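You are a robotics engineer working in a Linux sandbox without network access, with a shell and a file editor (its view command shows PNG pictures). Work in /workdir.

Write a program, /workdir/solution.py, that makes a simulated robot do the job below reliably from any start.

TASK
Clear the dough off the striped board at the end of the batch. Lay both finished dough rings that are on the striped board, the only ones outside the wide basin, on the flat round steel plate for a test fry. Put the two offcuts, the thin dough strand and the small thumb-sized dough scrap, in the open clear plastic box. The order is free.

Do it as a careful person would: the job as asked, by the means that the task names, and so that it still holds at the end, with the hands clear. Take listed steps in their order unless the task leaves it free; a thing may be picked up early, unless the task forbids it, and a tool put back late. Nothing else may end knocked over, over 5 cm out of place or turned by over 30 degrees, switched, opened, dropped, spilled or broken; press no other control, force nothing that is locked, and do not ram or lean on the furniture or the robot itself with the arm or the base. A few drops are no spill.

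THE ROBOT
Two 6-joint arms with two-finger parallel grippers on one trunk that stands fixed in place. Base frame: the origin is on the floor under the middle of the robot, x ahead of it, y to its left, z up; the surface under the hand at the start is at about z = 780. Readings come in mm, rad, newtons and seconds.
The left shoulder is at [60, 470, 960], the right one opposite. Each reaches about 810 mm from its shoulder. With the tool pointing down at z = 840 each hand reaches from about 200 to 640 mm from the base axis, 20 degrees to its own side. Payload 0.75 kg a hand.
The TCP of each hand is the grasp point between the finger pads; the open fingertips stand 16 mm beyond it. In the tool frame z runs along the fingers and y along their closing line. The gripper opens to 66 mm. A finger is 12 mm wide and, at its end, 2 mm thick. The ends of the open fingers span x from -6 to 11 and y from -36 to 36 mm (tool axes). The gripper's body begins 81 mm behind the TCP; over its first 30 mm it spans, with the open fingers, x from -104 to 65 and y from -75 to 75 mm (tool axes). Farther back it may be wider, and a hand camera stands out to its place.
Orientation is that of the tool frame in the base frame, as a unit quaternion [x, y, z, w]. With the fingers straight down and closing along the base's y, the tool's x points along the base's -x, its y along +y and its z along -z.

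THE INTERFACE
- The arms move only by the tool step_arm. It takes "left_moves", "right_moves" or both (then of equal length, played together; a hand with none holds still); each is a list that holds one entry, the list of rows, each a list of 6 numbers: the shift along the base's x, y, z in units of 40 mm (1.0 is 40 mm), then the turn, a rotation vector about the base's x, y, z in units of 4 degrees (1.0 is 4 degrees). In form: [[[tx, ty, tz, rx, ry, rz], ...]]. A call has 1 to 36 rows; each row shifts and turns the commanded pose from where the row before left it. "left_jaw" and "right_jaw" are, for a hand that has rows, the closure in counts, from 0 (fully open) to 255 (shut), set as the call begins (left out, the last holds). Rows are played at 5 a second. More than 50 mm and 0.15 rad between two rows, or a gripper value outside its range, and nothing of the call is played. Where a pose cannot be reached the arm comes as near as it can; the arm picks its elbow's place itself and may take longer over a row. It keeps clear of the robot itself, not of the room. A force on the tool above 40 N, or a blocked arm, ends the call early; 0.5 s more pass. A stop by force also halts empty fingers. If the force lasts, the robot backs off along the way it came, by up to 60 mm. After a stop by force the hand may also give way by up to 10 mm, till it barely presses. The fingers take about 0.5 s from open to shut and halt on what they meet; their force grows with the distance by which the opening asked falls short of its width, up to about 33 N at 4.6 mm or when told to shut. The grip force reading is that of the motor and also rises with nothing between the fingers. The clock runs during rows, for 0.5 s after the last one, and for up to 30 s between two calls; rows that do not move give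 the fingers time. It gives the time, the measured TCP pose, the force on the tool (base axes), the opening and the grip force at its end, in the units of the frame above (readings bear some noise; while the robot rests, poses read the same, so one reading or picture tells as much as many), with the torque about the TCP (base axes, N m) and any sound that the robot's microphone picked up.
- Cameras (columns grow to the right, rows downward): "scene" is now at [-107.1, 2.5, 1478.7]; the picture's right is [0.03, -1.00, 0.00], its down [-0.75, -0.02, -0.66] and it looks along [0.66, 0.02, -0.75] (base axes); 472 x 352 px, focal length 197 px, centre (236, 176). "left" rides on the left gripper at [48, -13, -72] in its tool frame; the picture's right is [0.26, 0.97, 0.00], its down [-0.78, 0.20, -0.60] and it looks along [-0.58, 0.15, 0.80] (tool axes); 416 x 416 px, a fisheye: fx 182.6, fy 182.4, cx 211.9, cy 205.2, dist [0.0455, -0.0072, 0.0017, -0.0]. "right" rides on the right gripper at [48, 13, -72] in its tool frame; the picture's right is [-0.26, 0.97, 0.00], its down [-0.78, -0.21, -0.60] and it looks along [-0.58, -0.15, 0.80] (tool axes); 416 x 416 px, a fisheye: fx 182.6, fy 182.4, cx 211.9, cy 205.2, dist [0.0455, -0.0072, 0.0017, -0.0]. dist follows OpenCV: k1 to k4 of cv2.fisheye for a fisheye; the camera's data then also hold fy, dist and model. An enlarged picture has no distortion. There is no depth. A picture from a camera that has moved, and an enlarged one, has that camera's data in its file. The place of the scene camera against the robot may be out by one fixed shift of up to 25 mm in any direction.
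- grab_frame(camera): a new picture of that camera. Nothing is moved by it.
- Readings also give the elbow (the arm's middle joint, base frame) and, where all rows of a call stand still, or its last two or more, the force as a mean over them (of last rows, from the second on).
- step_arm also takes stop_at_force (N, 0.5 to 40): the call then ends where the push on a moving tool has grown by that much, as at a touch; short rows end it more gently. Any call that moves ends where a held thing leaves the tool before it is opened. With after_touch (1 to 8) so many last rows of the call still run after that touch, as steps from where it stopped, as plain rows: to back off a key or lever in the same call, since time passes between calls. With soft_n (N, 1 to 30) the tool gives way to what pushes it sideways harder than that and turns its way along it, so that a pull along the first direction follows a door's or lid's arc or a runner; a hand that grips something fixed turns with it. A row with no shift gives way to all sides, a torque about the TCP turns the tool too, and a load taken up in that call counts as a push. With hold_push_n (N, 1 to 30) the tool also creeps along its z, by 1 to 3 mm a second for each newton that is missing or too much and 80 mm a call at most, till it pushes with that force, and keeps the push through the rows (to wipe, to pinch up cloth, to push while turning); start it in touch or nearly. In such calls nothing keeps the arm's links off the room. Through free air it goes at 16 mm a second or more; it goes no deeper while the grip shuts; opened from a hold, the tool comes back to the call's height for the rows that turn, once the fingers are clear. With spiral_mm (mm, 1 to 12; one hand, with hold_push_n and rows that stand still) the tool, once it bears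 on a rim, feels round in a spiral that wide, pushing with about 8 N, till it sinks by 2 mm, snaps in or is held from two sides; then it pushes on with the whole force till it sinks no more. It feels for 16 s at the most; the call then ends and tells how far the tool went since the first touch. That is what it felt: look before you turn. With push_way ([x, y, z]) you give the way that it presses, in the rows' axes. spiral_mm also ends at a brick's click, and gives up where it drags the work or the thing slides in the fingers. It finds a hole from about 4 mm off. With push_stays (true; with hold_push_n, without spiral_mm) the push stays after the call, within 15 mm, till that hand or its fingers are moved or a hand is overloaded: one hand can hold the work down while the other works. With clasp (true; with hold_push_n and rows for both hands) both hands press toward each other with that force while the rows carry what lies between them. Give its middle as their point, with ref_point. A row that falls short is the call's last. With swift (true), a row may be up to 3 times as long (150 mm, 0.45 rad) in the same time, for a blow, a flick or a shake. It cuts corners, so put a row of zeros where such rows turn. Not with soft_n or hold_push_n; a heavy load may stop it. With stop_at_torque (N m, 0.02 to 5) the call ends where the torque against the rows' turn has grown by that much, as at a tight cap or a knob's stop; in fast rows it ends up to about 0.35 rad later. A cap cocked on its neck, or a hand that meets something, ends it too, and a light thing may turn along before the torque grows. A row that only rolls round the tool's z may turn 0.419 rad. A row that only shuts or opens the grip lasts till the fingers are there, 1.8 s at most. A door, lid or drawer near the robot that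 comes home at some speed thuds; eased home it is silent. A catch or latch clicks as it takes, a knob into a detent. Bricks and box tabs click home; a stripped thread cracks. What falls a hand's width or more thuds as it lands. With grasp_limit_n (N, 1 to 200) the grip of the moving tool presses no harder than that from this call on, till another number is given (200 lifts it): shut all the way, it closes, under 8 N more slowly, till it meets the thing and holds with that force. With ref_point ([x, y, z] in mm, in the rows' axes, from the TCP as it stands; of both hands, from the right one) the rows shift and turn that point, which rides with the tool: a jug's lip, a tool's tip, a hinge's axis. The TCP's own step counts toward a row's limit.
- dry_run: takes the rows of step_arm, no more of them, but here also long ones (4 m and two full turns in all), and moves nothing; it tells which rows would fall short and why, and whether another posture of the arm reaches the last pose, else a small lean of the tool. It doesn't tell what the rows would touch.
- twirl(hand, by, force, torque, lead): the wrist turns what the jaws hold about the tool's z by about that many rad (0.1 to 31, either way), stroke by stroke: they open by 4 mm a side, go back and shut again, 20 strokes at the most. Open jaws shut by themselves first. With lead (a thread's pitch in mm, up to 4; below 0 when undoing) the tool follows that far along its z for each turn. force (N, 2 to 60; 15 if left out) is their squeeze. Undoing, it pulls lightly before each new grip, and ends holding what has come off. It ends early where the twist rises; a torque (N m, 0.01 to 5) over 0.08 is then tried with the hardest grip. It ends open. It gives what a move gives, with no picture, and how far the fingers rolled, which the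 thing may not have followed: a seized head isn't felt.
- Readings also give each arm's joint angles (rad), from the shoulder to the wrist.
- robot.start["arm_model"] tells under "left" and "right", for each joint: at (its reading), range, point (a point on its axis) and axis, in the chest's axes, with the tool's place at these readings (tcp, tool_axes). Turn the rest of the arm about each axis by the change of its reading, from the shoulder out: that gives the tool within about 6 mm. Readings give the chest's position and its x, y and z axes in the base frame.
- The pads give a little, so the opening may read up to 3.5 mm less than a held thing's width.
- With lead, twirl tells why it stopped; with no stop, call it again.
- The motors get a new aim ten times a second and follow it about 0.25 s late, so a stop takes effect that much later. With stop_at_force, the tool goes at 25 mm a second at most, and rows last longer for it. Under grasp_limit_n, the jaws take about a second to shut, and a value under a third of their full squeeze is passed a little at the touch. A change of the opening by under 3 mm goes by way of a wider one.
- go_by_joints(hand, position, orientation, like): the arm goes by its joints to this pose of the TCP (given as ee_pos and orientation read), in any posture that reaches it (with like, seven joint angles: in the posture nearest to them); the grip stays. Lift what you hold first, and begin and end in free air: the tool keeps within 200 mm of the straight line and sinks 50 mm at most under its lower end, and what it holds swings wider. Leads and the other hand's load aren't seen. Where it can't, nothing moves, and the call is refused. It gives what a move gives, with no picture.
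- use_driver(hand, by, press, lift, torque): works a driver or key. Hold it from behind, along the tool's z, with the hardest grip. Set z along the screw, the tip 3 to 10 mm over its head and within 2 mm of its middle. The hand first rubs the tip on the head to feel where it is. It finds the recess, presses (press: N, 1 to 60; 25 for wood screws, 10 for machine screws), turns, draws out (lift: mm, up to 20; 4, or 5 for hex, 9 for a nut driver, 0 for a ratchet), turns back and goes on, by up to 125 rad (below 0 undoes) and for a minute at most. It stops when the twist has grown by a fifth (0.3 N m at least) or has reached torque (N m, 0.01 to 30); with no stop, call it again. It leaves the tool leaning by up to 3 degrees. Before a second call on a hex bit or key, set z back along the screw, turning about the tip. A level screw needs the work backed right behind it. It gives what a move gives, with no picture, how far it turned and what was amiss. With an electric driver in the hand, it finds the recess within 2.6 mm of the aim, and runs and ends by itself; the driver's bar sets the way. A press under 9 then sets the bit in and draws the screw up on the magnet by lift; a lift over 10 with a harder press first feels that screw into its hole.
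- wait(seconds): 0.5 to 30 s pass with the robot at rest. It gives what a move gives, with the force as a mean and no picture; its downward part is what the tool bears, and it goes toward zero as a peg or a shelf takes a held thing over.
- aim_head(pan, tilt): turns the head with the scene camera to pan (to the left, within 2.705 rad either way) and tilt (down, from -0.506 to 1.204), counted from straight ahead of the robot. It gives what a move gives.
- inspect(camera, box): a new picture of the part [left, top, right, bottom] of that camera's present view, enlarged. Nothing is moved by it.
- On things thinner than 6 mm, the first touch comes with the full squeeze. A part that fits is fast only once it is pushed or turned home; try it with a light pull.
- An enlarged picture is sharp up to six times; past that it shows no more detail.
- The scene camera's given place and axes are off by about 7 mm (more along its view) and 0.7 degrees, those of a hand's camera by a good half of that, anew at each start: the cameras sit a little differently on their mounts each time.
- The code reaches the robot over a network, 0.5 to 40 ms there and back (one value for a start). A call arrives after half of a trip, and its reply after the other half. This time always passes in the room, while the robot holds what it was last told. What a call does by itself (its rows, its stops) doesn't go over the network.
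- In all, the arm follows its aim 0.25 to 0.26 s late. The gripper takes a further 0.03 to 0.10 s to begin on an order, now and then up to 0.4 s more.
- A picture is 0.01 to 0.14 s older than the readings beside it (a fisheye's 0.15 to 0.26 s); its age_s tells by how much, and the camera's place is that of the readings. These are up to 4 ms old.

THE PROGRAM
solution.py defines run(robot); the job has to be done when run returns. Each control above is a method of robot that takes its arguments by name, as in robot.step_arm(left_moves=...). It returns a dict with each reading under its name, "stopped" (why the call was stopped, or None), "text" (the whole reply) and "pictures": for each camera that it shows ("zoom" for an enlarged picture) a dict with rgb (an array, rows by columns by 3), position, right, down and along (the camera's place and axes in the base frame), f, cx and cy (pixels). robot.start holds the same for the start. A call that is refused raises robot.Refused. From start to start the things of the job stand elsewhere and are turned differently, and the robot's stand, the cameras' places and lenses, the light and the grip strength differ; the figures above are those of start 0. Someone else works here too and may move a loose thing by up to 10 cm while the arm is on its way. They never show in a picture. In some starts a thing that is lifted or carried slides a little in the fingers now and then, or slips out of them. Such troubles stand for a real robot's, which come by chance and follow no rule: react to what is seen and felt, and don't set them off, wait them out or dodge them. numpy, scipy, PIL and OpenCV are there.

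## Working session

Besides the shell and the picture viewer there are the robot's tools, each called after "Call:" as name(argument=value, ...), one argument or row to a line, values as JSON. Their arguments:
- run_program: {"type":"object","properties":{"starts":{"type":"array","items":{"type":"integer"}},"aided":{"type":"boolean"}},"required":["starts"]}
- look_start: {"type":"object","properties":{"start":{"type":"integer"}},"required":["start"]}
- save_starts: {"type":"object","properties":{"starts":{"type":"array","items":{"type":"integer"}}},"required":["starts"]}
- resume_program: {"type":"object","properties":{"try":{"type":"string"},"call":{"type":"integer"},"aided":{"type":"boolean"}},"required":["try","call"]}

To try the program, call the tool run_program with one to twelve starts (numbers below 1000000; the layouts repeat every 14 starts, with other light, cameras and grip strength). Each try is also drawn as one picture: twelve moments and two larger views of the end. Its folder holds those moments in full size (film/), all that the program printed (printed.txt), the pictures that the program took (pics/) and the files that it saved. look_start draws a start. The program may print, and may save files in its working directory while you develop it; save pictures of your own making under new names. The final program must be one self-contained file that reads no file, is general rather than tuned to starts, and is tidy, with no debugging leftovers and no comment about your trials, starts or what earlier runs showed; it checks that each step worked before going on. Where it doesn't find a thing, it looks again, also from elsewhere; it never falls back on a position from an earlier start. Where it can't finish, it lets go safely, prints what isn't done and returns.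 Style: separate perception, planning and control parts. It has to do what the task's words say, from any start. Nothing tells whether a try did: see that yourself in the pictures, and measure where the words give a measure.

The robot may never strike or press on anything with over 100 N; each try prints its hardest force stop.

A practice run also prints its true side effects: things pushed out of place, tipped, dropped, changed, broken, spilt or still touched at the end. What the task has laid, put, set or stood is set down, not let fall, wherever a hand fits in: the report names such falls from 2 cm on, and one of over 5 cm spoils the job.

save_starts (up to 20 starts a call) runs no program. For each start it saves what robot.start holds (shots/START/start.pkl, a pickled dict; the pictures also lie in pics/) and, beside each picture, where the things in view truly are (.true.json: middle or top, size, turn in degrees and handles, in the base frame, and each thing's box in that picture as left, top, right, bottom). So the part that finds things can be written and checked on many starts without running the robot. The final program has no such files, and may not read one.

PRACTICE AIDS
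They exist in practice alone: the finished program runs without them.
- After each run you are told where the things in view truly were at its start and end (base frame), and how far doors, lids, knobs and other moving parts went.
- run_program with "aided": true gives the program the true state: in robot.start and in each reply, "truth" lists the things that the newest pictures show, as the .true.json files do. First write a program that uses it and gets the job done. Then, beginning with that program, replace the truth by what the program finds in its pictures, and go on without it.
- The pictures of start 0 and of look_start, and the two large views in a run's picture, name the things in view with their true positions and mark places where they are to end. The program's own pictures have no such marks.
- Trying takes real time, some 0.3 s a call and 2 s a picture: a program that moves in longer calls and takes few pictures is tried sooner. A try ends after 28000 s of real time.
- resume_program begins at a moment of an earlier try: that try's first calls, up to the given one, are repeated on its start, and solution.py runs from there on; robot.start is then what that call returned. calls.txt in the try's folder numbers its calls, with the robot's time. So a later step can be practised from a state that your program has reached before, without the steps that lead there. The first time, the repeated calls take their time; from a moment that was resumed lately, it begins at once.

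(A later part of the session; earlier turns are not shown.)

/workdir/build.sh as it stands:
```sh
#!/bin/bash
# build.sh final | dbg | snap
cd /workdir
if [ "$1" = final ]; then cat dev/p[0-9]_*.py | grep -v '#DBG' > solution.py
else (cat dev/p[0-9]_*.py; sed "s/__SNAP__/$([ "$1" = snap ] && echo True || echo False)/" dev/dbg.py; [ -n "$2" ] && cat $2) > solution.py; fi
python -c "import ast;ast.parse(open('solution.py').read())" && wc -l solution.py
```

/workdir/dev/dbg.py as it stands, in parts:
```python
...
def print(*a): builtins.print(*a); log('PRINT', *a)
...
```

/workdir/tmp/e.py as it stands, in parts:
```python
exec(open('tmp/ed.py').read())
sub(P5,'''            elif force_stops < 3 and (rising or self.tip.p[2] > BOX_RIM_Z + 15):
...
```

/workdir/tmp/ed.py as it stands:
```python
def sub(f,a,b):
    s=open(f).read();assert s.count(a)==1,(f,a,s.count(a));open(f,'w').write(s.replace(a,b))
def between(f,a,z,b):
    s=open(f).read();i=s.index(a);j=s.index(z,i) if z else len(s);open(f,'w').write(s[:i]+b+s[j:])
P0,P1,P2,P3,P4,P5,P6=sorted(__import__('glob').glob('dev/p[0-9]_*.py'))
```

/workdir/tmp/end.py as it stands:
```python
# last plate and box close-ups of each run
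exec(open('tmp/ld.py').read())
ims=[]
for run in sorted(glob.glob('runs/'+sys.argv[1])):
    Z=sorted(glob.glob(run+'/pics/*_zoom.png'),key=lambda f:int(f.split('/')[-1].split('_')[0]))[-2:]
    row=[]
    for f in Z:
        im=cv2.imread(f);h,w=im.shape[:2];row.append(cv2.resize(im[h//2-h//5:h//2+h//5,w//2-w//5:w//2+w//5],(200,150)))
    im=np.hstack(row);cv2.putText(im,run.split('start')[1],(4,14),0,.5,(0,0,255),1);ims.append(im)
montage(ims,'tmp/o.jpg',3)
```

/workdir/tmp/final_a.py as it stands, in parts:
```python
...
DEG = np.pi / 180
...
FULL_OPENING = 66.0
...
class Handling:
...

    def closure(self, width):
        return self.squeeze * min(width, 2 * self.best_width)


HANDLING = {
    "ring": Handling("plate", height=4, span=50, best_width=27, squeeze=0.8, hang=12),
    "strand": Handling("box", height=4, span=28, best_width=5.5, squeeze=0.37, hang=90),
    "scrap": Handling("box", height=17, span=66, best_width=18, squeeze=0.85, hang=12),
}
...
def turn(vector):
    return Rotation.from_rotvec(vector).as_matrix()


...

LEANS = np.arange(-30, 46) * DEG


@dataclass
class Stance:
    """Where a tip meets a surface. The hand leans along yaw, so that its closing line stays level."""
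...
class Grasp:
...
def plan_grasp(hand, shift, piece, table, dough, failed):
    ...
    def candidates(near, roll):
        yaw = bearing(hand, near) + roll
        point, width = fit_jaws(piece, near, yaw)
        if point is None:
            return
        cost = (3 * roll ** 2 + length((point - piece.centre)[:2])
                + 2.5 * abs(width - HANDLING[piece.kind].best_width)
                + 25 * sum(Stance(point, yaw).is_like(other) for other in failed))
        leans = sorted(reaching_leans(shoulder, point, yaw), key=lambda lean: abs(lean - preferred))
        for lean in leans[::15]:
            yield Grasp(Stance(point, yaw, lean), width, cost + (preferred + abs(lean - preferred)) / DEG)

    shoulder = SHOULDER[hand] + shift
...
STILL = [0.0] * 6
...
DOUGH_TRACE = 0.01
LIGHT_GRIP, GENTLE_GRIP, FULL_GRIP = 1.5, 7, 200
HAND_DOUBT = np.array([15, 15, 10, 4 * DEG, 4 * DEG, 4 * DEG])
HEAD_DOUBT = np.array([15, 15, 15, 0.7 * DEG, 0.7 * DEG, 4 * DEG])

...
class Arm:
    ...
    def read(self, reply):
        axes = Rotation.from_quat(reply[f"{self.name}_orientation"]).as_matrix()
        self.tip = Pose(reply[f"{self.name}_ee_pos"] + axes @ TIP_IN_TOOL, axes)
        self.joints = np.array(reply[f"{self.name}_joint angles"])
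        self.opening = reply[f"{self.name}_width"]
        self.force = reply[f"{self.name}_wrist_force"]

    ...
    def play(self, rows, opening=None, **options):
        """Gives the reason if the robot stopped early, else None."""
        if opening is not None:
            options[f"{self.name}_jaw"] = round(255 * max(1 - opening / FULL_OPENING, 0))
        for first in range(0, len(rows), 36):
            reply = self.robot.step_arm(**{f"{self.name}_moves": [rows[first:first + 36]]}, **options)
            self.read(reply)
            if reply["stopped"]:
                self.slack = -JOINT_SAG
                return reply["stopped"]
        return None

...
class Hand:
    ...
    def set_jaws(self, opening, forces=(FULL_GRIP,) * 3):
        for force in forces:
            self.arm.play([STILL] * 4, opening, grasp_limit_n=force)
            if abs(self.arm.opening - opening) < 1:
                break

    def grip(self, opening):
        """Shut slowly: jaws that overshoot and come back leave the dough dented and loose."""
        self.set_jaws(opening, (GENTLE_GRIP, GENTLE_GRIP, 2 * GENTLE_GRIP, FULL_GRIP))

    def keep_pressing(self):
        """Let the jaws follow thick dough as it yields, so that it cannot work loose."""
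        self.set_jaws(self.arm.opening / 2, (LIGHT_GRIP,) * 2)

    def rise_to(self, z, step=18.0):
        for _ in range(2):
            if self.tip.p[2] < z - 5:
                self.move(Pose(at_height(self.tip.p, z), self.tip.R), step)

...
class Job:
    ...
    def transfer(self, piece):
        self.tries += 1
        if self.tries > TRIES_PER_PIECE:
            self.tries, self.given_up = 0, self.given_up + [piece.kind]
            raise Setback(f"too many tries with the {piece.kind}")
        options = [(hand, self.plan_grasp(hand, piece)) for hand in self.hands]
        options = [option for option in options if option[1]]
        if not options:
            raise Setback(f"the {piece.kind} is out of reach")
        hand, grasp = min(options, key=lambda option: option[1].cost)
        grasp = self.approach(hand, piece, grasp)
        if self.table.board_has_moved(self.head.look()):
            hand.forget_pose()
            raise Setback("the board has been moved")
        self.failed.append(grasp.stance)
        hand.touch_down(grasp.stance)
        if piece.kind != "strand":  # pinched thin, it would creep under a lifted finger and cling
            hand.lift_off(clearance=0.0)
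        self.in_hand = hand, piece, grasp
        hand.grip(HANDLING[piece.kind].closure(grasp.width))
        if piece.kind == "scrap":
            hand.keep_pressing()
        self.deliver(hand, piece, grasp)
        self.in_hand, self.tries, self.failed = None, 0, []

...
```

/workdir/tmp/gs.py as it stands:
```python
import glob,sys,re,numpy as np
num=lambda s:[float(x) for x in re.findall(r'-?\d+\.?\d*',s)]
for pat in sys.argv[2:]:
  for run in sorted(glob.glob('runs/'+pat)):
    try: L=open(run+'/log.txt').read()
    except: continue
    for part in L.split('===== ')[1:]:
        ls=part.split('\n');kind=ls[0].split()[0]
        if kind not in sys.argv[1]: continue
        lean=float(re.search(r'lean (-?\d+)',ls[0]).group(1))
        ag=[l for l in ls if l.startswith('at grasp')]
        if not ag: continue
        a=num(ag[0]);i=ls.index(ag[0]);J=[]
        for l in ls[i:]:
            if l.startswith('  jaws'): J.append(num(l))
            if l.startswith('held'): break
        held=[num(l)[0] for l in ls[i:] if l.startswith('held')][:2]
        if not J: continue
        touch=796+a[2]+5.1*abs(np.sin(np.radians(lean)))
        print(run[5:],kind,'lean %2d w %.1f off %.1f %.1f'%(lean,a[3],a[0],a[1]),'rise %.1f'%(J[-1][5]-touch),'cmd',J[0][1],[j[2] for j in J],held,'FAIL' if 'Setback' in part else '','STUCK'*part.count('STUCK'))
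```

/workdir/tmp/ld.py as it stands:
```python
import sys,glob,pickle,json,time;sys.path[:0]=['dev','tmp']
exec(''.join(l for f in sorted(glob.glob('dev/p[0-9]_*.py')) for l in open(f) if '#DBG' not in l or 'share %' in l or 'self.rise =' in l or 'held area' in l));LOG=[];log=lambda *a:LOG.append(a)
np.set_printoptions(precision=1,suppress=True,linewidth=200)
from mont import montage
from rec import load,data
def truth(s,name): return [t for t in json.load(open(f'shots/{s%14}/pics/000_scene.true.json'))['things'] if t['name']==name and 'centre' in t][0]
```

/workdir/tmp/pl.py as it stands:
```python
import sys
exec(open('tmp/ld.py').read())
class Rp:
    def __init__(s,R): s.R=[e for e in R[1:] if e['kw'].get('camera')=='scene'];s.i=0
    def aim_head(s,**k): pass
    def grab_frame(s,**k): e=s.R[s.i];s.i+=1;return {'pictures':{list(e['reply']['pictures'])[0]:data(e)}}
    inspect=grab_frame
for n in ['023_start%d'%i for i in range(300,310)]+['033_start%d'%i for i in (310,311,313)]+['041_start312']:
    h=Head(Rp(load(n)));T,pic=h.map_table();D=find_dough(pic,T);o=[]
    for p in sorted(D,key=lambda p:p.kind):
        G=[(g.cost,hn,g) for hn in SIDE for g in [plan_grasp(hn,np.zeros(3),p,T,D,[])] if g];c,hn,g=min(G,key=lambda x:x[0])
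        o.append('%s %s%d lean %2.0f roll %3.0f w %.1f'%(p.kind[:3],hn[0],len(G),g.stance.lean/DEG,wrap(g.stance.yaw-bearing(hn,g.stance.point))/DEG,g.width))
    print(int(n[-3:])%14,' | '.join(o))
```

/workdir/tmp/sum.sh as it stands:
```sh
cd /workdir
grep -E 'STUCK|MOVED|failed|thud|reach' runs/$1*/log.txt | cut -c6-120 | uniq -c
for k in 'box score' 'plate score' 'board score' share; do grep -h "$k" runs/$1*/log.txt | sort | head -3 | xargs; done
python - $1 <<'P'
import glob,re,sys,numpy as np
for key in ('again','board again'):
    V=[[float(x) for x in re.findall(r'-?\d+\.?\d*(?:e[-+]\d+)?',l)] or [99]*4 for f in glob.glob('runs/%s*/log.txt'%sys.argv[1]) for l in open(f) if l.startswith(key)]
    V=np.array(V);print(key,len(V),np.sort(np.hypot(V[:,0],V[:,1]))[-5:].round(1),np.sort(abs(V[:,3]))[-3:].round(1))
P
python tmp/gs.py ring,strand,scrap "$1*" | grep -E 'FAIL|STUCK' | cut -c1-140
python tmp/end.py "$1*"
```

```bash
cd /workdir && python - <<'E'
exec(open('tmp/ed.py').read())
sub(P0,'''    def closure(self, width):
        return self.squeeze * min(width, 2 * self.best_width)
''','''    def closure(self, width, misses):
        """The opening that holds dough of this width; it gets tighter with every miss."""
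        return self.squeeze * min(width, 1.4 * self.best_width) * 0.86 ** min(misses, 4)
''')
sub(P0,"best_width=27, squeeze=0.8,","best_width=23, squeeze=0.83,")
sub(P4,'''            yield Grasp(Stance(point, yaw, lean), width, cost + (preferred + abs(lean - preferred)) / DEG)
''','''            awkward = preferred + abs(lean - preferred) + 4 * max(abs(lean) - STEEP_LEAN, 0)
            yield Grasp(Stance(point, yaw, lean), width, cost + awkward / DEG)
''')
sub(P4,"LEANS = np.arange(-30, 46) * DEG\n","LEANS = np.arange(-30, 46) * DEG\nSTEEP_LEAN = 25 * DEG\n")
sub(P5,"LIGHT_GRIP, GENTLE_GRIP, FULL_GRIP = 1.5, 7, 200\n","LIGHT_GRIP, GENTLE_GRIP, FULL_GRIP = 1.5, 7, 200\nLEAST_JAW_STEP = 3.3\n")
between(P5,"    def grip(self","    def rise_to(",'''    def grip(self, kind, opening):
        """Shut on dough, which stays dented and loose if the jaws overshoot and come back.

        A ring gives the jaws nothing to feel, so they go in their smallest steps. The scrap is
        thick enough for them to keep a light pressure on it as it yields.
        """
        if kind == "ring":
            for gap in (2.3, 1.15, 0):
                if self.arm.opening > opening + 1:
                    self.set_jaws(min(opening + gap * LEAST_JAW_STEP, self.arm.opening - LEAST_JAW_STEP))
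        else:
            self.set_jaws(opening, (GENTLE_GRIP, GENTLE_GRIP, 2 * GENTLE_GRIP, FULL_GRIP))
        if kind == "scrap":
            self.set_jaws(opening / 2, (LIGHT_GRIP,) * 2)

''')
sub(P5,'''        for force in forces:
            self.arm.play([STILL] * 4''','''        """Go to an opening or a little past it, trying each force limit in turn."""
        way = np.sign(opening - self.arm.opening)
        for force in forces:
            self.arm.play([STILL] * 4''')
sub(P5,"            if abs(self.arm.opening - opening) < 1:\n","            if way * (opening - self.arm.opening) < 1:\n")
sub(P5,'round(255 * max(1 - opening / FULL_OPENING, 0))','round(255 * np.clip(1 - opening / FULL_OPENING, 0, 1))')
sub(P6,'''        self.failed.append(grasp.stance)
''','''        closure = HANDLING[piece.kind].closure(grasp.width, misses=len(self.failed))
        self.failed.append(grasp.stance)
''')
sub(P6,'''        hand.grip(HANDLING[piece.kind].closure(grasp.width))
        if piece.kind == "scrap":
            hand.keep_pressing()
''','''        hand.grip(piece.kind, closure)
''')
sub(P6,'''            self.tries, self.given_up = 0, self.given_up + [piece.kind]
''','''            self.tries, self.failed, self.given_up = 0, [], self.given_up + [piece.kind]
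''')
E
python -c "
import numpy as np;print(type(round(255*np.clip(0.3,0,1))))"; python tmp/pl.py | cut -c1-200; ./build.sh dbg
```

```text
<class 'int'>
6 rin l1 lean 12 roll -10 w 22.8 | rin l1 lean  0 roll  30 w 23.4 | scr r1 lean  0 roll  20 w 27.6 | str r1 lean 13 roll -40 w 6.9
7 rin l2 lean 14 roll -10 w 22.5 | rin l2 lean  1 roll  30 w 23.1 | scr r1 lean  0 roll  20 w 27.9 | str r1 lean 12 roll -40 w 6.5
8 rin l1 lean 14 roll  -0 w 22.3 | rin l1 lean  1 roll  20 w 23.4 | scr r1 lean  0 roll  20 w 26.9 | str r1 lean 15 roll -40 w 6.4
9 rin l2 lean 16 roll -10 w 23.0 | rin l2 lean  3 roll  30 w 23.3 | scr r1 lean  0 roll  20 w 27.4 | str r1 lean 14 roll -50 w 5.6
10 rin l2 lean 10 roll -20 w 21.9 | rin l2 lean  0 roll  20 w 23.3 | scr r1 lean  0 roll  20 w 27.7 | str r2 lean  6 roll -50 w 5.9
11 rin l2 lean 30 roll  -0 w 21.9 | rin l2 lean 17 roll  10 w 23.3 | scr r1 lean  0 roll -60 w 27.1 | str r1 lean 10 roll -40 w 5.5
12 rin l2 lean 14 roll -10 w 22.5 | rin l2 lean  0 roll  30 w 23.2 | scr r1 lean  0 roll  20 w 27.1 | str r1 lean  7 roll -40 w 6.7
13 rin l2 lean 29 roll  10 w 22.2 | rin l2 lean 17 roll  30 w 23.0 | scr r1 lean  0 roll -60 w 27.5 | str r1 lean  9 roll -40 w 6.2
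0 rin r2 lean 27 roll   0 w 23.6 | rin r2 lean 22 roll  20 w 23.0 | scr r1 lean  0 roll -50 w 27.1 | str r1 lean  5 roll -40 w 5.8
1 rin l2 lean 12 roll -20 w 22.8 | rin l2 lean  0 roll  30 w 23.1 | scr r1 lean  0 roll  20 w 27.7 | str r1 lean 11 roll -50 w 6.3
2 rin r2 lean 28 roll -10 w 23.1 | rin r2 lean 25 roll  20 w 22.9 | scr r1 lean  0 roll -60 w 27.4 | str r1 lean  4 roll -40 w 5.9
3 rin l2 lean 17 roll -10 w 22.5 | rin l2 lean  4 roll -30 w 23.4 | scr r1 lean  0 roll  20 w 27.5 | str r1 lean 10 roll -50 w 5.6
5 rin l1 lean 28 roll -10 w 22.8 | rin l1 lean 14 roll  20 w 23.3 | scr r1 lean  0 roll  20 w 28.2 | str r1 lean 22 roll -40 w 6.2
4 rin l2 lean 16 roll  10 w 23.0 | rin l2 lean  3 roll  40 w 23.0 | scr r1 lean  0 roll  20 w 27.9 | str r1 lean  8 roll -50 w 5.6
1590 solution.py
```

Call:
run_program(
  starts=[2001,2007,2008,2009,2010,2011,2013,2015,2016,2018],
)

```text
start 2001: the program ran to its end; ended at 244 s after 212 calls; force stops 0; side effects: none; picture: runs/062_start2001/film.png
truly, at the start (base frame, mm): steel plate top [400.0, 170.0, 784.0], turned -90.0 degrees; dough strand middle [541.0, -140.0, 798.0]; food box middle [319.0, -135.0, 810.0], turned -143.0 degrees; dough scrap middle [498.0, -221.0, 804.0]; steel plate middle [400.0, 170.0, 792.0], turned -90.0 degrees; striped board middle [540.0, -107.0, 788.0], turned -90.0 degrees; pail lid middle [600.0, 420.0, 1048.0], turned -90.0 degrees; pail handle middle [536.0, 502.0, 982.0], turned to -0.0 degrees (shut 0.0, open 200.0); white pail middle [600.0, 420.0, 916.0], turned -90.0 degrees
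truly, at the end (base frame, mm): dough ring middle [370.0, 178.0, 786.0]; steel plate top [399.0, 170.0, 784.0], turned -90.0 degrees; dough ring middle [421.0, 151.0, 786.0]; dough strand middle [307.0, -153.0, 788.0]; food box middle [319.0, -135.0, 810.0], turned -144.0 degrees; dough scrap middle [326.0, -127.0, 794.0]; pail lid middle [600.0, 420.0, 1048.0], turned -90.0 degrees; steel plate middle [399.0, 170.0, 792.0], turned -90.0 degrees; bottle cap middle [340.0, 700.0, 1028.0], turned -90.0 degrees; white pail middle [600.0, 420.0, 916.0], turned -90.0 degrees; lid middle [400.0, -570.0, 798.0], turned -90.0 degrees
truly, parts that move: pail handle turns from 0 (shut) to 200 (open) degrees: -0 at the start, -0 to -0 on the way, -0 at the end; hanging ring turns from -1 (shut) to 100 (open) degrees: -0.4 at the start, -0.4 to -0.4 on the way, -0.4 at the end
Setback: the board has been moved

start 2007: the program ran to its end; ended at 227 s after 198 calls; force stops 0; side effects: none; picture: runs/062_start2007/film.png
truly, at the start (base frame, mm): steel plate top [400.0, 220.0, 784.0], turned -90.0 degrees; dough strand middle [541.0, -90.0, 798.0]; food box middle [362.0, -204.0, 810.0], turned -89.0 degrees; dough scrap middle [498.0, -171.0, 804.0]; steel plate middle [400.0, 220.0, 792.0], turned -90.0 degrees; striped board middle [540.0, -57.0, 788.0], turned -90.0 degrees; pail lid middle [600.0, 470.0, 1048.0], turned -90.0 degrees; white pail middle [600.0, 470.0, 916.0], turned -90.0 degrees
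truly, at the end (base frame, mm): dough ring middle [375.0, 231.0, 786.0]; steel plate top [399.0, 221.0, 784.0], turned -90.0 degrees; dough ring middle [429.0, 219.0, 786.0]; dough strand middle [355.0, -220.0, 787.0]; food box middle [362.0, -204.0, 810.0], turned -89.0 degrees; dough scrap middle [366.0, -176.0, 793.0]; steel plate middle [399.0, 221.0, 792.0], turned -90.0 degrees; pail lid middle [600.0, 470.0, 1048.0], turned -90.0 degrees; lid middle [400.0, -520.0, 798.0], turned -90.0 degrees; white pail middle [600.0, 470.0, 916.0], turned -90.0 degrees; bottle cap middle [340.0, 750.0, 1028.0], turned -90.0 degrees
truly, parts that move: pail handle turns from 0 (shut) to 200 (open) degrees: -0 at the start, -0 to -0 on the way, -0 at the end; hanging ring turns from -1 (shut) to 100 (open) degrees: -0.4 at the start, -0.4 to -0.4 on the way, -0.4 at the end

start 2008: the program ran to its end; ended at 217 s after 194 calls; force stops 0; side effects: none; picture: runs/062_start2008/film.png
truly, at the start (base frame, mm): dough ring middle [510.0, 60.0, 798.0]; steel plate top [350.0, 220.0, 784.0], turned -90.0 degrees; dough ring middle [430.0, 60.0, 798.0]; dough strand middle [491.0, -90.0, 798.0]; food box middle [264.0, -194.0, 810.0], turned -84.0 degrees; dough scrap middle [448.0, -171.0, 804.0]; steel plate middle [350.0, 220.0, 792.0], turned -90.0 degrees; striped board middle [490.0, -57.0, 788.0], turned -90.0 degrees; pail lid middle [550.0, 470.0, 1048.0], turned -90.0 degrees; white pail middle [550.0, 470.0, 916.0], turned -90.0 degrees; pail handle middle [486.0, 552.0, 982.0], turned to -0.0 degrees (shut 0.0, open 200.0); dough lump middle [730.0, -162.0, 812.0]
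truly, at the end (base frame, mm): dough ring middle [324.0, 230.0, 786.0]; steel plate top [350.0, 220.0, 784.0], turned -90.0 degrees; dough ring middle [377.0, 221.0, 786.0]; dough strand middle [260.0, -205.0, 787.0]; food box middle [264.0, -194.0, 810.0], turned -84.0 degrees; dough scrap middle [264.0, -162.0, 792.0]; pail lid middle [550.0, 470.0, 1048.0], turned -90.0 degrees; pail handle middle [486.0, 552.0, 982.0], turned to -0.0 degrees (shut 0.0, open 200.0); steel plate middle [350.0, 220.0, 792.0], turned -90.0 degrees; lid middle [350.0, -520.0, 798.0], turned -90.0 degrees; white pail middle [550.0, 470.0, 916.0], turned -90.0 degrees; hanging ring middle [487.0, 105.0, 785.0], turned to -0.4 degrees (shut -1.0, open 100.0)
truly, parts that move: pail handle turns from 0 (shut) to 200 (open) degrees: -0 at the start, -0 to -0 on the way, -0 at the end; hanging ring turns from -1 (shut) to 100 (open) degrees: -0.4 at the start, -0.4 to -0.4 on the way, -0.4 at the end

start 2009: the program ran to its end; ended at 214 s after 194 calls; force stops 0; side effects: none; picture: runs/062_start2009/film.png
truly, at the start (base frame, mm): dough ring middle [510.0, 60.0, 798.0]; steel plate top [350.0, 220.0, 784.0], turned -90.0 degrees; dough ring middle [430.0, 60.0, 798.0]; dough strand middle [491.0, -90.0, 798.0]; food box middle [276.0, -220.0, 810.0], turned -109.0 degrees; dough scrap middle [448.0, -171.0, 804.0]; steel plate middle [350.0, 220.0, 792.0], turned -90.0 degrees; striped board middle [490.0, -57.0, 788.0], turned -90.0 degrees; pail lid middle [550.0, 470.0, 1048.0], turned -90.0 degrees; white pail middle [550.0, 470.0, 916.0], turned -90.0 degrees; lid middle [350.0, -520.0, 798.0], turned -90.0 degrees; pail handle middle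 [486.0, 552.0, 982.0], turned to -0.0 degrees (shut 0.0, open 200.0)
truly, at the end (base frame, mm): dough ring middle [320.0, 225.0, 786.0]; steel plate top [350.0, 220.0, 784.0], turned -90.0 degrees; dough ring middle [370.0, 207.0, 786.0]; dough strand middle [272.0, -235.0, 787.0]; food box middle [276.0, -220.0, 810.0], turned -109.0 degrees; dough scrap middle [289.0, -195.0, 792.0]; pail lid middle [550.0, 470.0, 1048.0], turned -90.0 degrees; pail handle middle [486.0, 552.0, 982.0], turned to -0.0 degrees (shut 0.0, open 200.0); steel plate middle [350.0, 220.0, 792.0], turned -90.0 degrees; lid middle [350.0, -520.0, 798.0], turned -90.0 degrees; white pail middle [550.0, 470.0, 916.0], turned -90.0 degrees; hanging ring middle [487.0, 105.0, 785.0], turned to -0.4 degrees (shut -1.0, open 100.0)
truly, parts that move: pail handle turns from 0 (shut) to 200 (open) degrees: -0 at the start, -0 to -0 on the way, -0 at the end; hanging ring turns from -1 (shut) to 100 (open) degrees: -0.4 at the start, -0.4 to -0.4 on the way, -0.4 at the end

start 2010: the program ran to its end; ended at 229 s after 208 calls; force stops 0; side effects: none; picture: runs/062_start2010/film.png
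truly, at the start (base frame, mm): dough ring middle [510.0, 60.0, 798.0]; steel plate top [350.0, 220.0, 784.0], turned -90.0 degrees; dough ring middle [430.0, 60.0, 798.0]; dough strand middle [491.0, -90.0, 798.0]; food box middle [264.0, -142.0, 810.0], turned -86.0 degrees; dough scrap middle [448.0, -171.0, 804.0]; steel plate middle [350.0, 220.0, 792.0], turned -90.0 degrees; pail lid middle [551.0, 469.0, 1048.0], turned -90.0 degrees; pail handle middle [486.0, 552.0, 982.0], turned to -0.0 degrees (shut 0.0, open 200.0); striped board middle [490.0, -57.0, 788.0], turned -90.0 degrees; white pail middle [551.0, 469.0, 916.0], turned -90.0 degrees
truly, at the end (base frame, mm): dough ring middle [320.0, 229.0, 786.0]; steel plate top [349.0, 221.0, 784.0], turned -90.0 degrees; dough ring middle [368.0, 207.0, 786.0]; dough strand middle [262.0, -167.0, 787.0]; food box middle [264.0, -142.0, 810.0], turned -86.0 degrees; dough scrap middle [264.0, -122.0, 793.0]; pail lid middle [551.0, 469.0, 1048.0], turned -90.0 degrees; pail handle middle [486.0, 552.0, 982.0], turned to -0.0 degrees (shut 0.0, open 200.0); steel plate middle [349.0, 221.0, 792.0], turned -90.0 degrees; lid middle [350.0, -520.0, 798.0], turned -90.0 degrees; white pail middle [551.0, 469.0, 916.0], turned -90.0 degrees; bottle cap middle [290.0, 750.0, 1028.0], turned -90.0 degrees; hanging ring middle [487.0, 105.0, 785.0], turned to -0.4 degrees (shut -1.0, open 100.0)
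truly, parts that move: pail handle turns from 0 (shut) to 200 (open) degrees: -0 at the start, -0 to -0 on the way, -0 at the end; hanging ring turns from -1 (shut) to 100 (open) degrees: -0.4 at the start, -0.4 to -0.4 on the way, -0.4 at the end
Freeing dough that clings to the right hand.

start 2011: the program ran to its end; ended at 216 s after 194 calls; force stops 0; side effects: none; picture: runs/062_start2011/film.png
truly, at the start (base frame, mm): dough ring middle [510.0, 60.0, 798.0]; steel plate top [350.0, 220.0, 784.0], turned -90.0 degrees; dough ring middle [430.0, 60.0, 798.0]; dough strand middle [491.0, -90.0, 798.0]; food box middle [263.0, -140.0, 810.0], turned 98.0 degrees; dough scrap middle [448.0, -171.0, 804.0]; steel plate middle [350.0, 220.0, 792.0], turned -90.0 degrees; striped board middle [490.0, -57.0, 788.0], turned -90.0 degrees; pail lid middle [550.0, 470.0, 1048.0], turned -90.0 degrees; white pail middle [550.0, 470.0, 916.0], turned -90.0 degrees; pail handle middle [486.0, 552.0, 982.0], turned to -0.0 degrees (shut 0.0, open 200.0)
truly, at the end (base frame, mm): dough ring middle [324.0, 229.0, 786.0]; steel plate top [350.0, 220.0, 784.0], turned -90.0 degrees; dough ring middle [379.0, 222.0, 786.0]; dough strand middle [263.0, -152.0, 787.0]; food box middle [263.0, -140.0, 810.0], turned 98.0 degrees; dough scrap middle [260.0, -117.0, 793.0]; pail lid middle [550.0, 470.0, 1048.0], turned -90.0 degrees; pail handle middle [486.0, 552.0, 982.0], turned to -0.0 degrees (shut 0.0, open 200.0); steel plate middle [350.0, 220.0, 792.0], turned -90.0 degrees; lid middle [350.0, -520.0, 798.0], turned -90.0 degrees; white pail middle [550.0, 470.0, 916.0], turned -90.0 degrees; bottle cap middle [290.0, 750.0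, 1028.0], turned -90.0 degrees; hanging ring middle [487.0, 105.0, 785.0], turned to -0.4 degrees (shut -1.0, open 100.0)
truly, parts that move: pail handle turns from 0 (shut) to 200 (open) degrees: -0 at the start, -0 to -0 on the way, -0 at the end; hanging ring turns from -1 (shut) to 100 (open) degrees: -0.4 at the start, -0.4 to -0.4 on the way, -0.4 at the end

start 2013: the program ran to its end; ended at 224 s after 199 calls; force stops 0; side effects: none; picture: runs/062_start2013/film.png
truly, at the start (base frame, mm): steel plate top [400.0, 170.0, 784.0], turned -90.0 degrees; dough ring middle [480.0, 10.0, 798.0]; dough strand middle [541.0, -140.0, 798.0]; food box middle [319.0, -33.0, 810.0], turned -174.0 degrees; dough scrap middle [498.0, -221.0, 804.0]; pail lid middle [600.0, 420.0, 1048.0], turned -90.0 degrees; pail handle middle [536.0, 502.0, 982.0], turned to -0.0 degrees (shut 0.0, open 200.0); striped board middle [540.0, -107.0, 788.0], turned -90.0 degrees; steel plate middle [400.0, 170.0, 792.0], turned -90.0 degrees; white pail middle [600.0, 420.0, 916.0], turned -90.0 degrees; bottle cap middle [340.0, 700.0, 1028.0], turned -90.0 degrees; small steel dish middle [774.0, 300.0, 869.0], turned -90.0 degrees
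truly, at the end (base frame, mm): dough ring middle [387.0, 175.0, 786.0]; steel plate top [399.0, 169.0, 784.0], turned -90.0 degrees; dough ring middle [441.0, 148.0, 786.0]; dough strand middle [294.0, -33.0, 788.0]; food box middle [319.0, -33.0, 810.0], turned -174.0 degrees; dough scrap middle [333.0, -34.0, 793.0]; pail handle middle [536.0, 502.0, 982.0], turned to -0.0 degrees (shut 0.0, open 200.0); pail lid middle [600.0, 420.0, 1048.0], turned -90.0 degrees; steel plate middle [399.0, 169.0, 792.0], turned -90.0 degrees; white pail middle [600.0, 420.0, 916.0], turned -90.0 degrees; lid middle [400.0, -570.0, 798.0], turned -90.0 degrees; green water bottle middle [340.0, 700.0, 907.0], turned -90.0 degrees
truly, parts that move: pail handle turns from 0 (shut) to 200 (open) degrees: -0 at the start, -0 to -0 on the way, -0 at the end; hanging ring turns from -1 (shut) to 100 (open) degrees: -0.4 at the start, -0.4 to -0.4 on the way, -0.4 at the end

start 2015: the program ran to its end; ended at 228 s after 199 calls; force stops 0; side effects: none; picture: runs/062_start2015/film.png
truly, at the start (base frame, mm): dough ring middle [560.0, 10.0, 798.0]; steel plate top [400.0, 170.0, 784.0], turned -90.0 degrees; dough strand middle [541.0, -140.0, 798.0]; food box middle [319.0, -135.0, 810.0], turned -144.0 degrees; dough scrap middle [498.0, -221.0, 804.0]; steel plate middle [400.0, 170.0, 792.0], turned -90.0 degrees; striped board middle [540.0, -107.0, 788.0], turned -90.0 degrees; pail lid middle [601.0, 419.0, 1048.0], turned -90.0 degrees; white pail middle [601.0, 419.0, 916.0], turned -90.0 degrees; pail handle middle [536.0, 502.0, 982.0], turned to -0.0 degrees (shut 0.0, open 200.0)
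truly, at the end (base frame, mm): dough ring middle [386.0, 147.0, 786.0]; steel plate top [400.0, 170.0, 784.0], turned -90.0 degrees; dough ring middle [408.0, 193.0, 786.0]; dough strand middle [310.0, -144.0, 787.0]; food box middle [319.0, -135.0, 810.0], turned -144.0 degrees; dough scrap middle [337.0, -120.0, 793.0]; pail lid middle [601.0, 419.0, 1048.0], turned -90.0 degrees; steel plate middle [400.0, 170.0, 792.0], turned -90.0 degrees; bottle cap middle [340.0, 700.0, 1028.0], turned -90.0 degrees; white pail middle [601.0, 419.0, 916.0], turned -90.0 degrees; lid middle [400.0, -570.0, 798.0], turned -90.0 degrees; green water bottle middle [340.0, 700.0, 907.0], turned -90.0 degrees
truly, parts that move: pail handle turns from 0 (shut) to 200 (open) degrees: -0 at the start, -0 to -0 on the way, -0 at the end; hanging ring turns from -1 (shut) to 100 (open) degrees: -0.4 at the start, -0.4 to -0.4 on the way, -0.4 at the end

start 2016: the program ran to its end; ended at 230 s after 198 calls; force stops 0; side effects: none; picture: runs/062_start2016/film.png
truly, at the start (base frame, mm): dough ring middle [560.0, -40.0, 798.0]; steel plate top [400.0, 120.0, 784.0], turned -90.0 degrees; dough ring middle [480.0, -40.0, 798.0]; dough strand middle [541.0, -190.0, 798.0]; food box middle [318.0, -309.0, 810.0], turned 50.0 degrees; dough scrap middle [498.0, -271.0, 804.0]; steel plate middle [400.0, 120.0, 792.0], turned -90.0 degrees; striped board middle [540.0, -157.0, 788.0], turned -90.0 degrees; pail lid middle [601.0, 369.0, 1048.0], turned -90.0 degrees
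truly, at the end (base frame, mm): steel plate top [400.0, 119.0, 784.0], turned -90.0 degrees; dough strand middle [306.0, -321.0, 787.0]; food box middle [318.0, -309.0, 810.0], turned 50.0 degrees; dough scrap middle [319.0, -310.0, 792.0]; pail handle middle [536.0, 452.0, 982.0], turned to -0.0 degrees (shut 0.0, open 200.0); pail lid middle [601.0, 369.0, 1048.0], turned -90.0 degrees; bottle cap middle [340.0, 650.0, 1028.0], turned -90.0 degrees; white pail middle [601.0, 369.0, 916.0], turned -90.0 degrees; steel plate middle [400.0, 119.0, 792.0], turned -90.0 degrees; green water bottle middle [340.0, 650.0, 907.0], turned -90.0 degrees; striped board middle [539.0, -157.0, 788.0], turned -90.0 degrees; lid middle [400.0, -620.0, 798.0], turned -90.0 degrees
truly, parts that move: pail handle turns from 0 (shut) to 200 (open) degrees: -0 at the start, -0 to -0 on the way, -0 at the end; hanging ring turns from -1 (shut) to 100 (open) degrees: -0.4 at the start, -0.4 to -0.4 on the way, -0.4 at the end

start 2018: the program ran to its end; ended at 227 s after 199 calls; force stops 0; side effects: none; picture: runs/062_start2018/film.png
truly, at the start (base frame, mm): steel plate top [400.0, 120.0, 784.0], turned -90.0 degrees; dough strand middle [541.0, -190.0, 798.0]; food box middle [327.0, -130.0, 810.0], turned -96.0 degrees; dough scrap middle [498.0, -271.0, 804.0]; steel plate middle [400.0, 120.0, 792.0], turned -90.0 degrees; striped board middle [540.0, -157.0, 788.0], turned -90.0 degrees; pail lid middle [600.0, 370.0, 1048.0], turned -90.0 degrees; pail handle middle [536.0, 452.0, 982.0], turned to -0.0 degrees (shut 0.0, open 200.0)
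truly, at the end (base frame, mm): steel plate top [400.0, 119.0, 784.0], turned -90.0 degrees; dough strand middle [325.0, -151.0, 787.0]; food box middle [327.0, -130.0, 810.0], turned -96.0 degrees; dough scrap middle [336.0, -102.0, 792.0]; pail handle middle [536.0, 452.0, 982.0], turned to -0.0 degrees (shut 0.0, open 200.0); pail lid middle [600.0, 370.0, 1048.0], turned -90.0 degrees; bottle cap middle [340.0, 650.0, 1028.0], turned -90.0 degrees; white pail middle [600.0, 370.0, 916.0], turned -90.0 degrees; steel plate middle [400.0, 119.0, 792.0], turned -90.0 degrees; green water bottle middle [340.0, 650.0, 907.0], turned -90.0 degrees; striped board middle [539.0, -156.0, 788.0], turned -90.0 degrees; lid middle [400.0, -620.0, 798.0], turned -90.0 degrees
truly, parts that move: pail handle turns from 0 (shut) to 200 (open) degrees: -0 at the start, -0 to -0 on the way, -0 at the end; hanging ring turns from -1 (shut) to 100 (open) degrees: -0.4 at the start, -0.4 to -0.4 on the way, -0.4 at the end
```

```bash
cd /workdir && sed -i 's#im\[h//2-h//5:h//2+h//5,w//2-w//5:w//2+w//5\]#im[h//2-h//4:h//2+h//4+h//20,w//2-w//4:w//2+w//4]#' tmp/end.py; bash tmp/sum.sh 062; python tmp/gs.py ring "062*" | cut -c10-115; grep -h "^back plate" runs/062*/log.txt | cut -c11- | xargs
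```

```text
      1 062_start2010/log.txt:STUCK
box score 0.75 box score 0.75 box score 0.77
plate score 0.62 plate score 0.63 plate score 0.64
board score 0.79 board score 0.80 board score 0.80
share 0.77 205 share 0.80 189 share 0.82 260
again 100 [3.8 3.8 3.9 4.  5.8] [4.7 5.4 5.8]
board again 41 [ 7.6  8.9  9.8 14.9 54.4] [2.5 5.7 5.8]
062_start2010 strand lean  9 w 6.1 off 1.2 0.5 rise 0.1 cmd 2.3 [1.1] [77.75, 76.25]  STUCK
2001 ring lean 30 w 22.5 off -0.7 -0.4 rise 0.2 cmd 26.3 [26.0, 22.3, 18.5] [111.25, 95.75]  
2001 ring lean 16 w 24.7 off 1.0 -0.3 rise 0.4 cmd 28.1 [28.6, 24.5, 20.6] [155.25, 139.25]  
2007 ring lean 27 w 22.8 off 1.6 -0.8 rise 0.3 cmd 26.5 [26.1, 23.1, 19.2] [123.0, 101.75]  
2007 ring lean 12 w 23.3 off 0.3 0.2 rise 0.0 cmd 26.9 [27.4, 23.4, 19.3] [163.25, 148.75]  
2008 ring lean 20 w 21.9 off -1.1 0.0 rise -0.8 cmd 25.8 [25.9, 22.0, 18.2] [161.25, 132.25]  
2008 ring lean  1 w 23.9 off 2.1 0.3 rise -0.3 cmd 27.5 [27.2, 23.2, 20.3] [168.75, 134.5]  
2009 ring lean 11 w 22.4 off 1.1 -1.5 rise 0.6 cmd 26.2 [26.2, 22.4, 18.6] [141.5, 124.25]  
2009 ring lean  1 w 22.7 off 1.2 -0.4 rise 0.2 cmd 26.5 [26.2, 23.2, 18.6] [178.25, 157.0]  
2010 ring lean 18 w 22.6 off 3.1 0.5 rise -0.2 cmd 26.3 [25.9, 22.9, 18.9] [155.25, 126.75]  
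2010 ring lean  1 w 24.2 off 0.8 0.4 rise -0.1 cmd 27.7 [27.8, 24.1, 20.0] [173.5, 152.0]  
2011 ring lean 15 w 22.5 off 1.2 -0.6 rise 0.3 cmd 26.2 [26.2, 22.3, 18.3] [154.0, 131.0]  
2011 ring lean  2 w 23.0 off 0.7 -0.7 rise 0.3 cmd 26.7 [26.7, 23.0, 18.9] [168.0, 147.75]  
2013 ring lean 31 w 22.0 off 0.8 -0.3 rise 0.1 cmd 25.9 [25.9, 21.9, 18.6] [97.75, 77.25]  
2013 ring lean 20 w 23.9 off -0.4 -3.7 rise 0.5 cmd 27.4 [27.2, 23.2, 19.8] [124.0, 110.5]  
2015 ring lean 34 w 22.7 off -0.6 -1.0 rise 0.2 cmd 26.4 [25.9, 22.9, 18.9] [115.25, 105.0]  
2015 ring lean 22 w 24.7 off 1.2 -0.8 rise -0.3 cmd 28.1 [28.5, 24.4, 20.7] [146.25, 120.75]  
2016 ring lean 26 w 22.9 off -0.0 1.5 rise 0.1 cmd 26.6 [27.2, 23.2, 18.4] [129.25, 124.75]  
2016 ring lean 22 w 23.3 off 0.9 1.0 rise 0.4 cmd 26.9 [27.2, 23.4, 19.6] [149.75, 136.75]  
2018 ring lean 25 w 22.8 off 1.4 -0.7 rise 0.2 cmd 26.6 [27.2, 23.2, 18.7] [75.5, 73.5]  
2018 ring lean 23 w 23.9 off -0.5 -1.4 rise 0.1 cmd 27.4 [28.1, 23.2, 20.3] [149.25, 130.25]  
[(240, 1, 18)] [(284, 0, 18), (218, 1, 21)] [(232, 1, 20)] [(277, 1, 21), (282, 1, 20)] [(207, 1, 17)] [(160, 1, 17), (251, 1, 20)] [(224, 1, 18)] [(175, 1, 18), (231, 1, 19)] [(215, 1, 18)] [(180, 1, 18), (237, 1, 20)] [(224, 1, 17)] [(142, 1, 17), (236, 1, 19)] [(268, 1, 16)] [(282, 0, 16), (216, 1, 20)] [(211, 1, 19)] [(222, 1, 22), (300, 1, 22)] [(216, 1, 19)] [(224, 1, 19), (206, 1, 19)] [(216, 1, 18)] [(193, 1, 19), (177, 1, 19)]
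```

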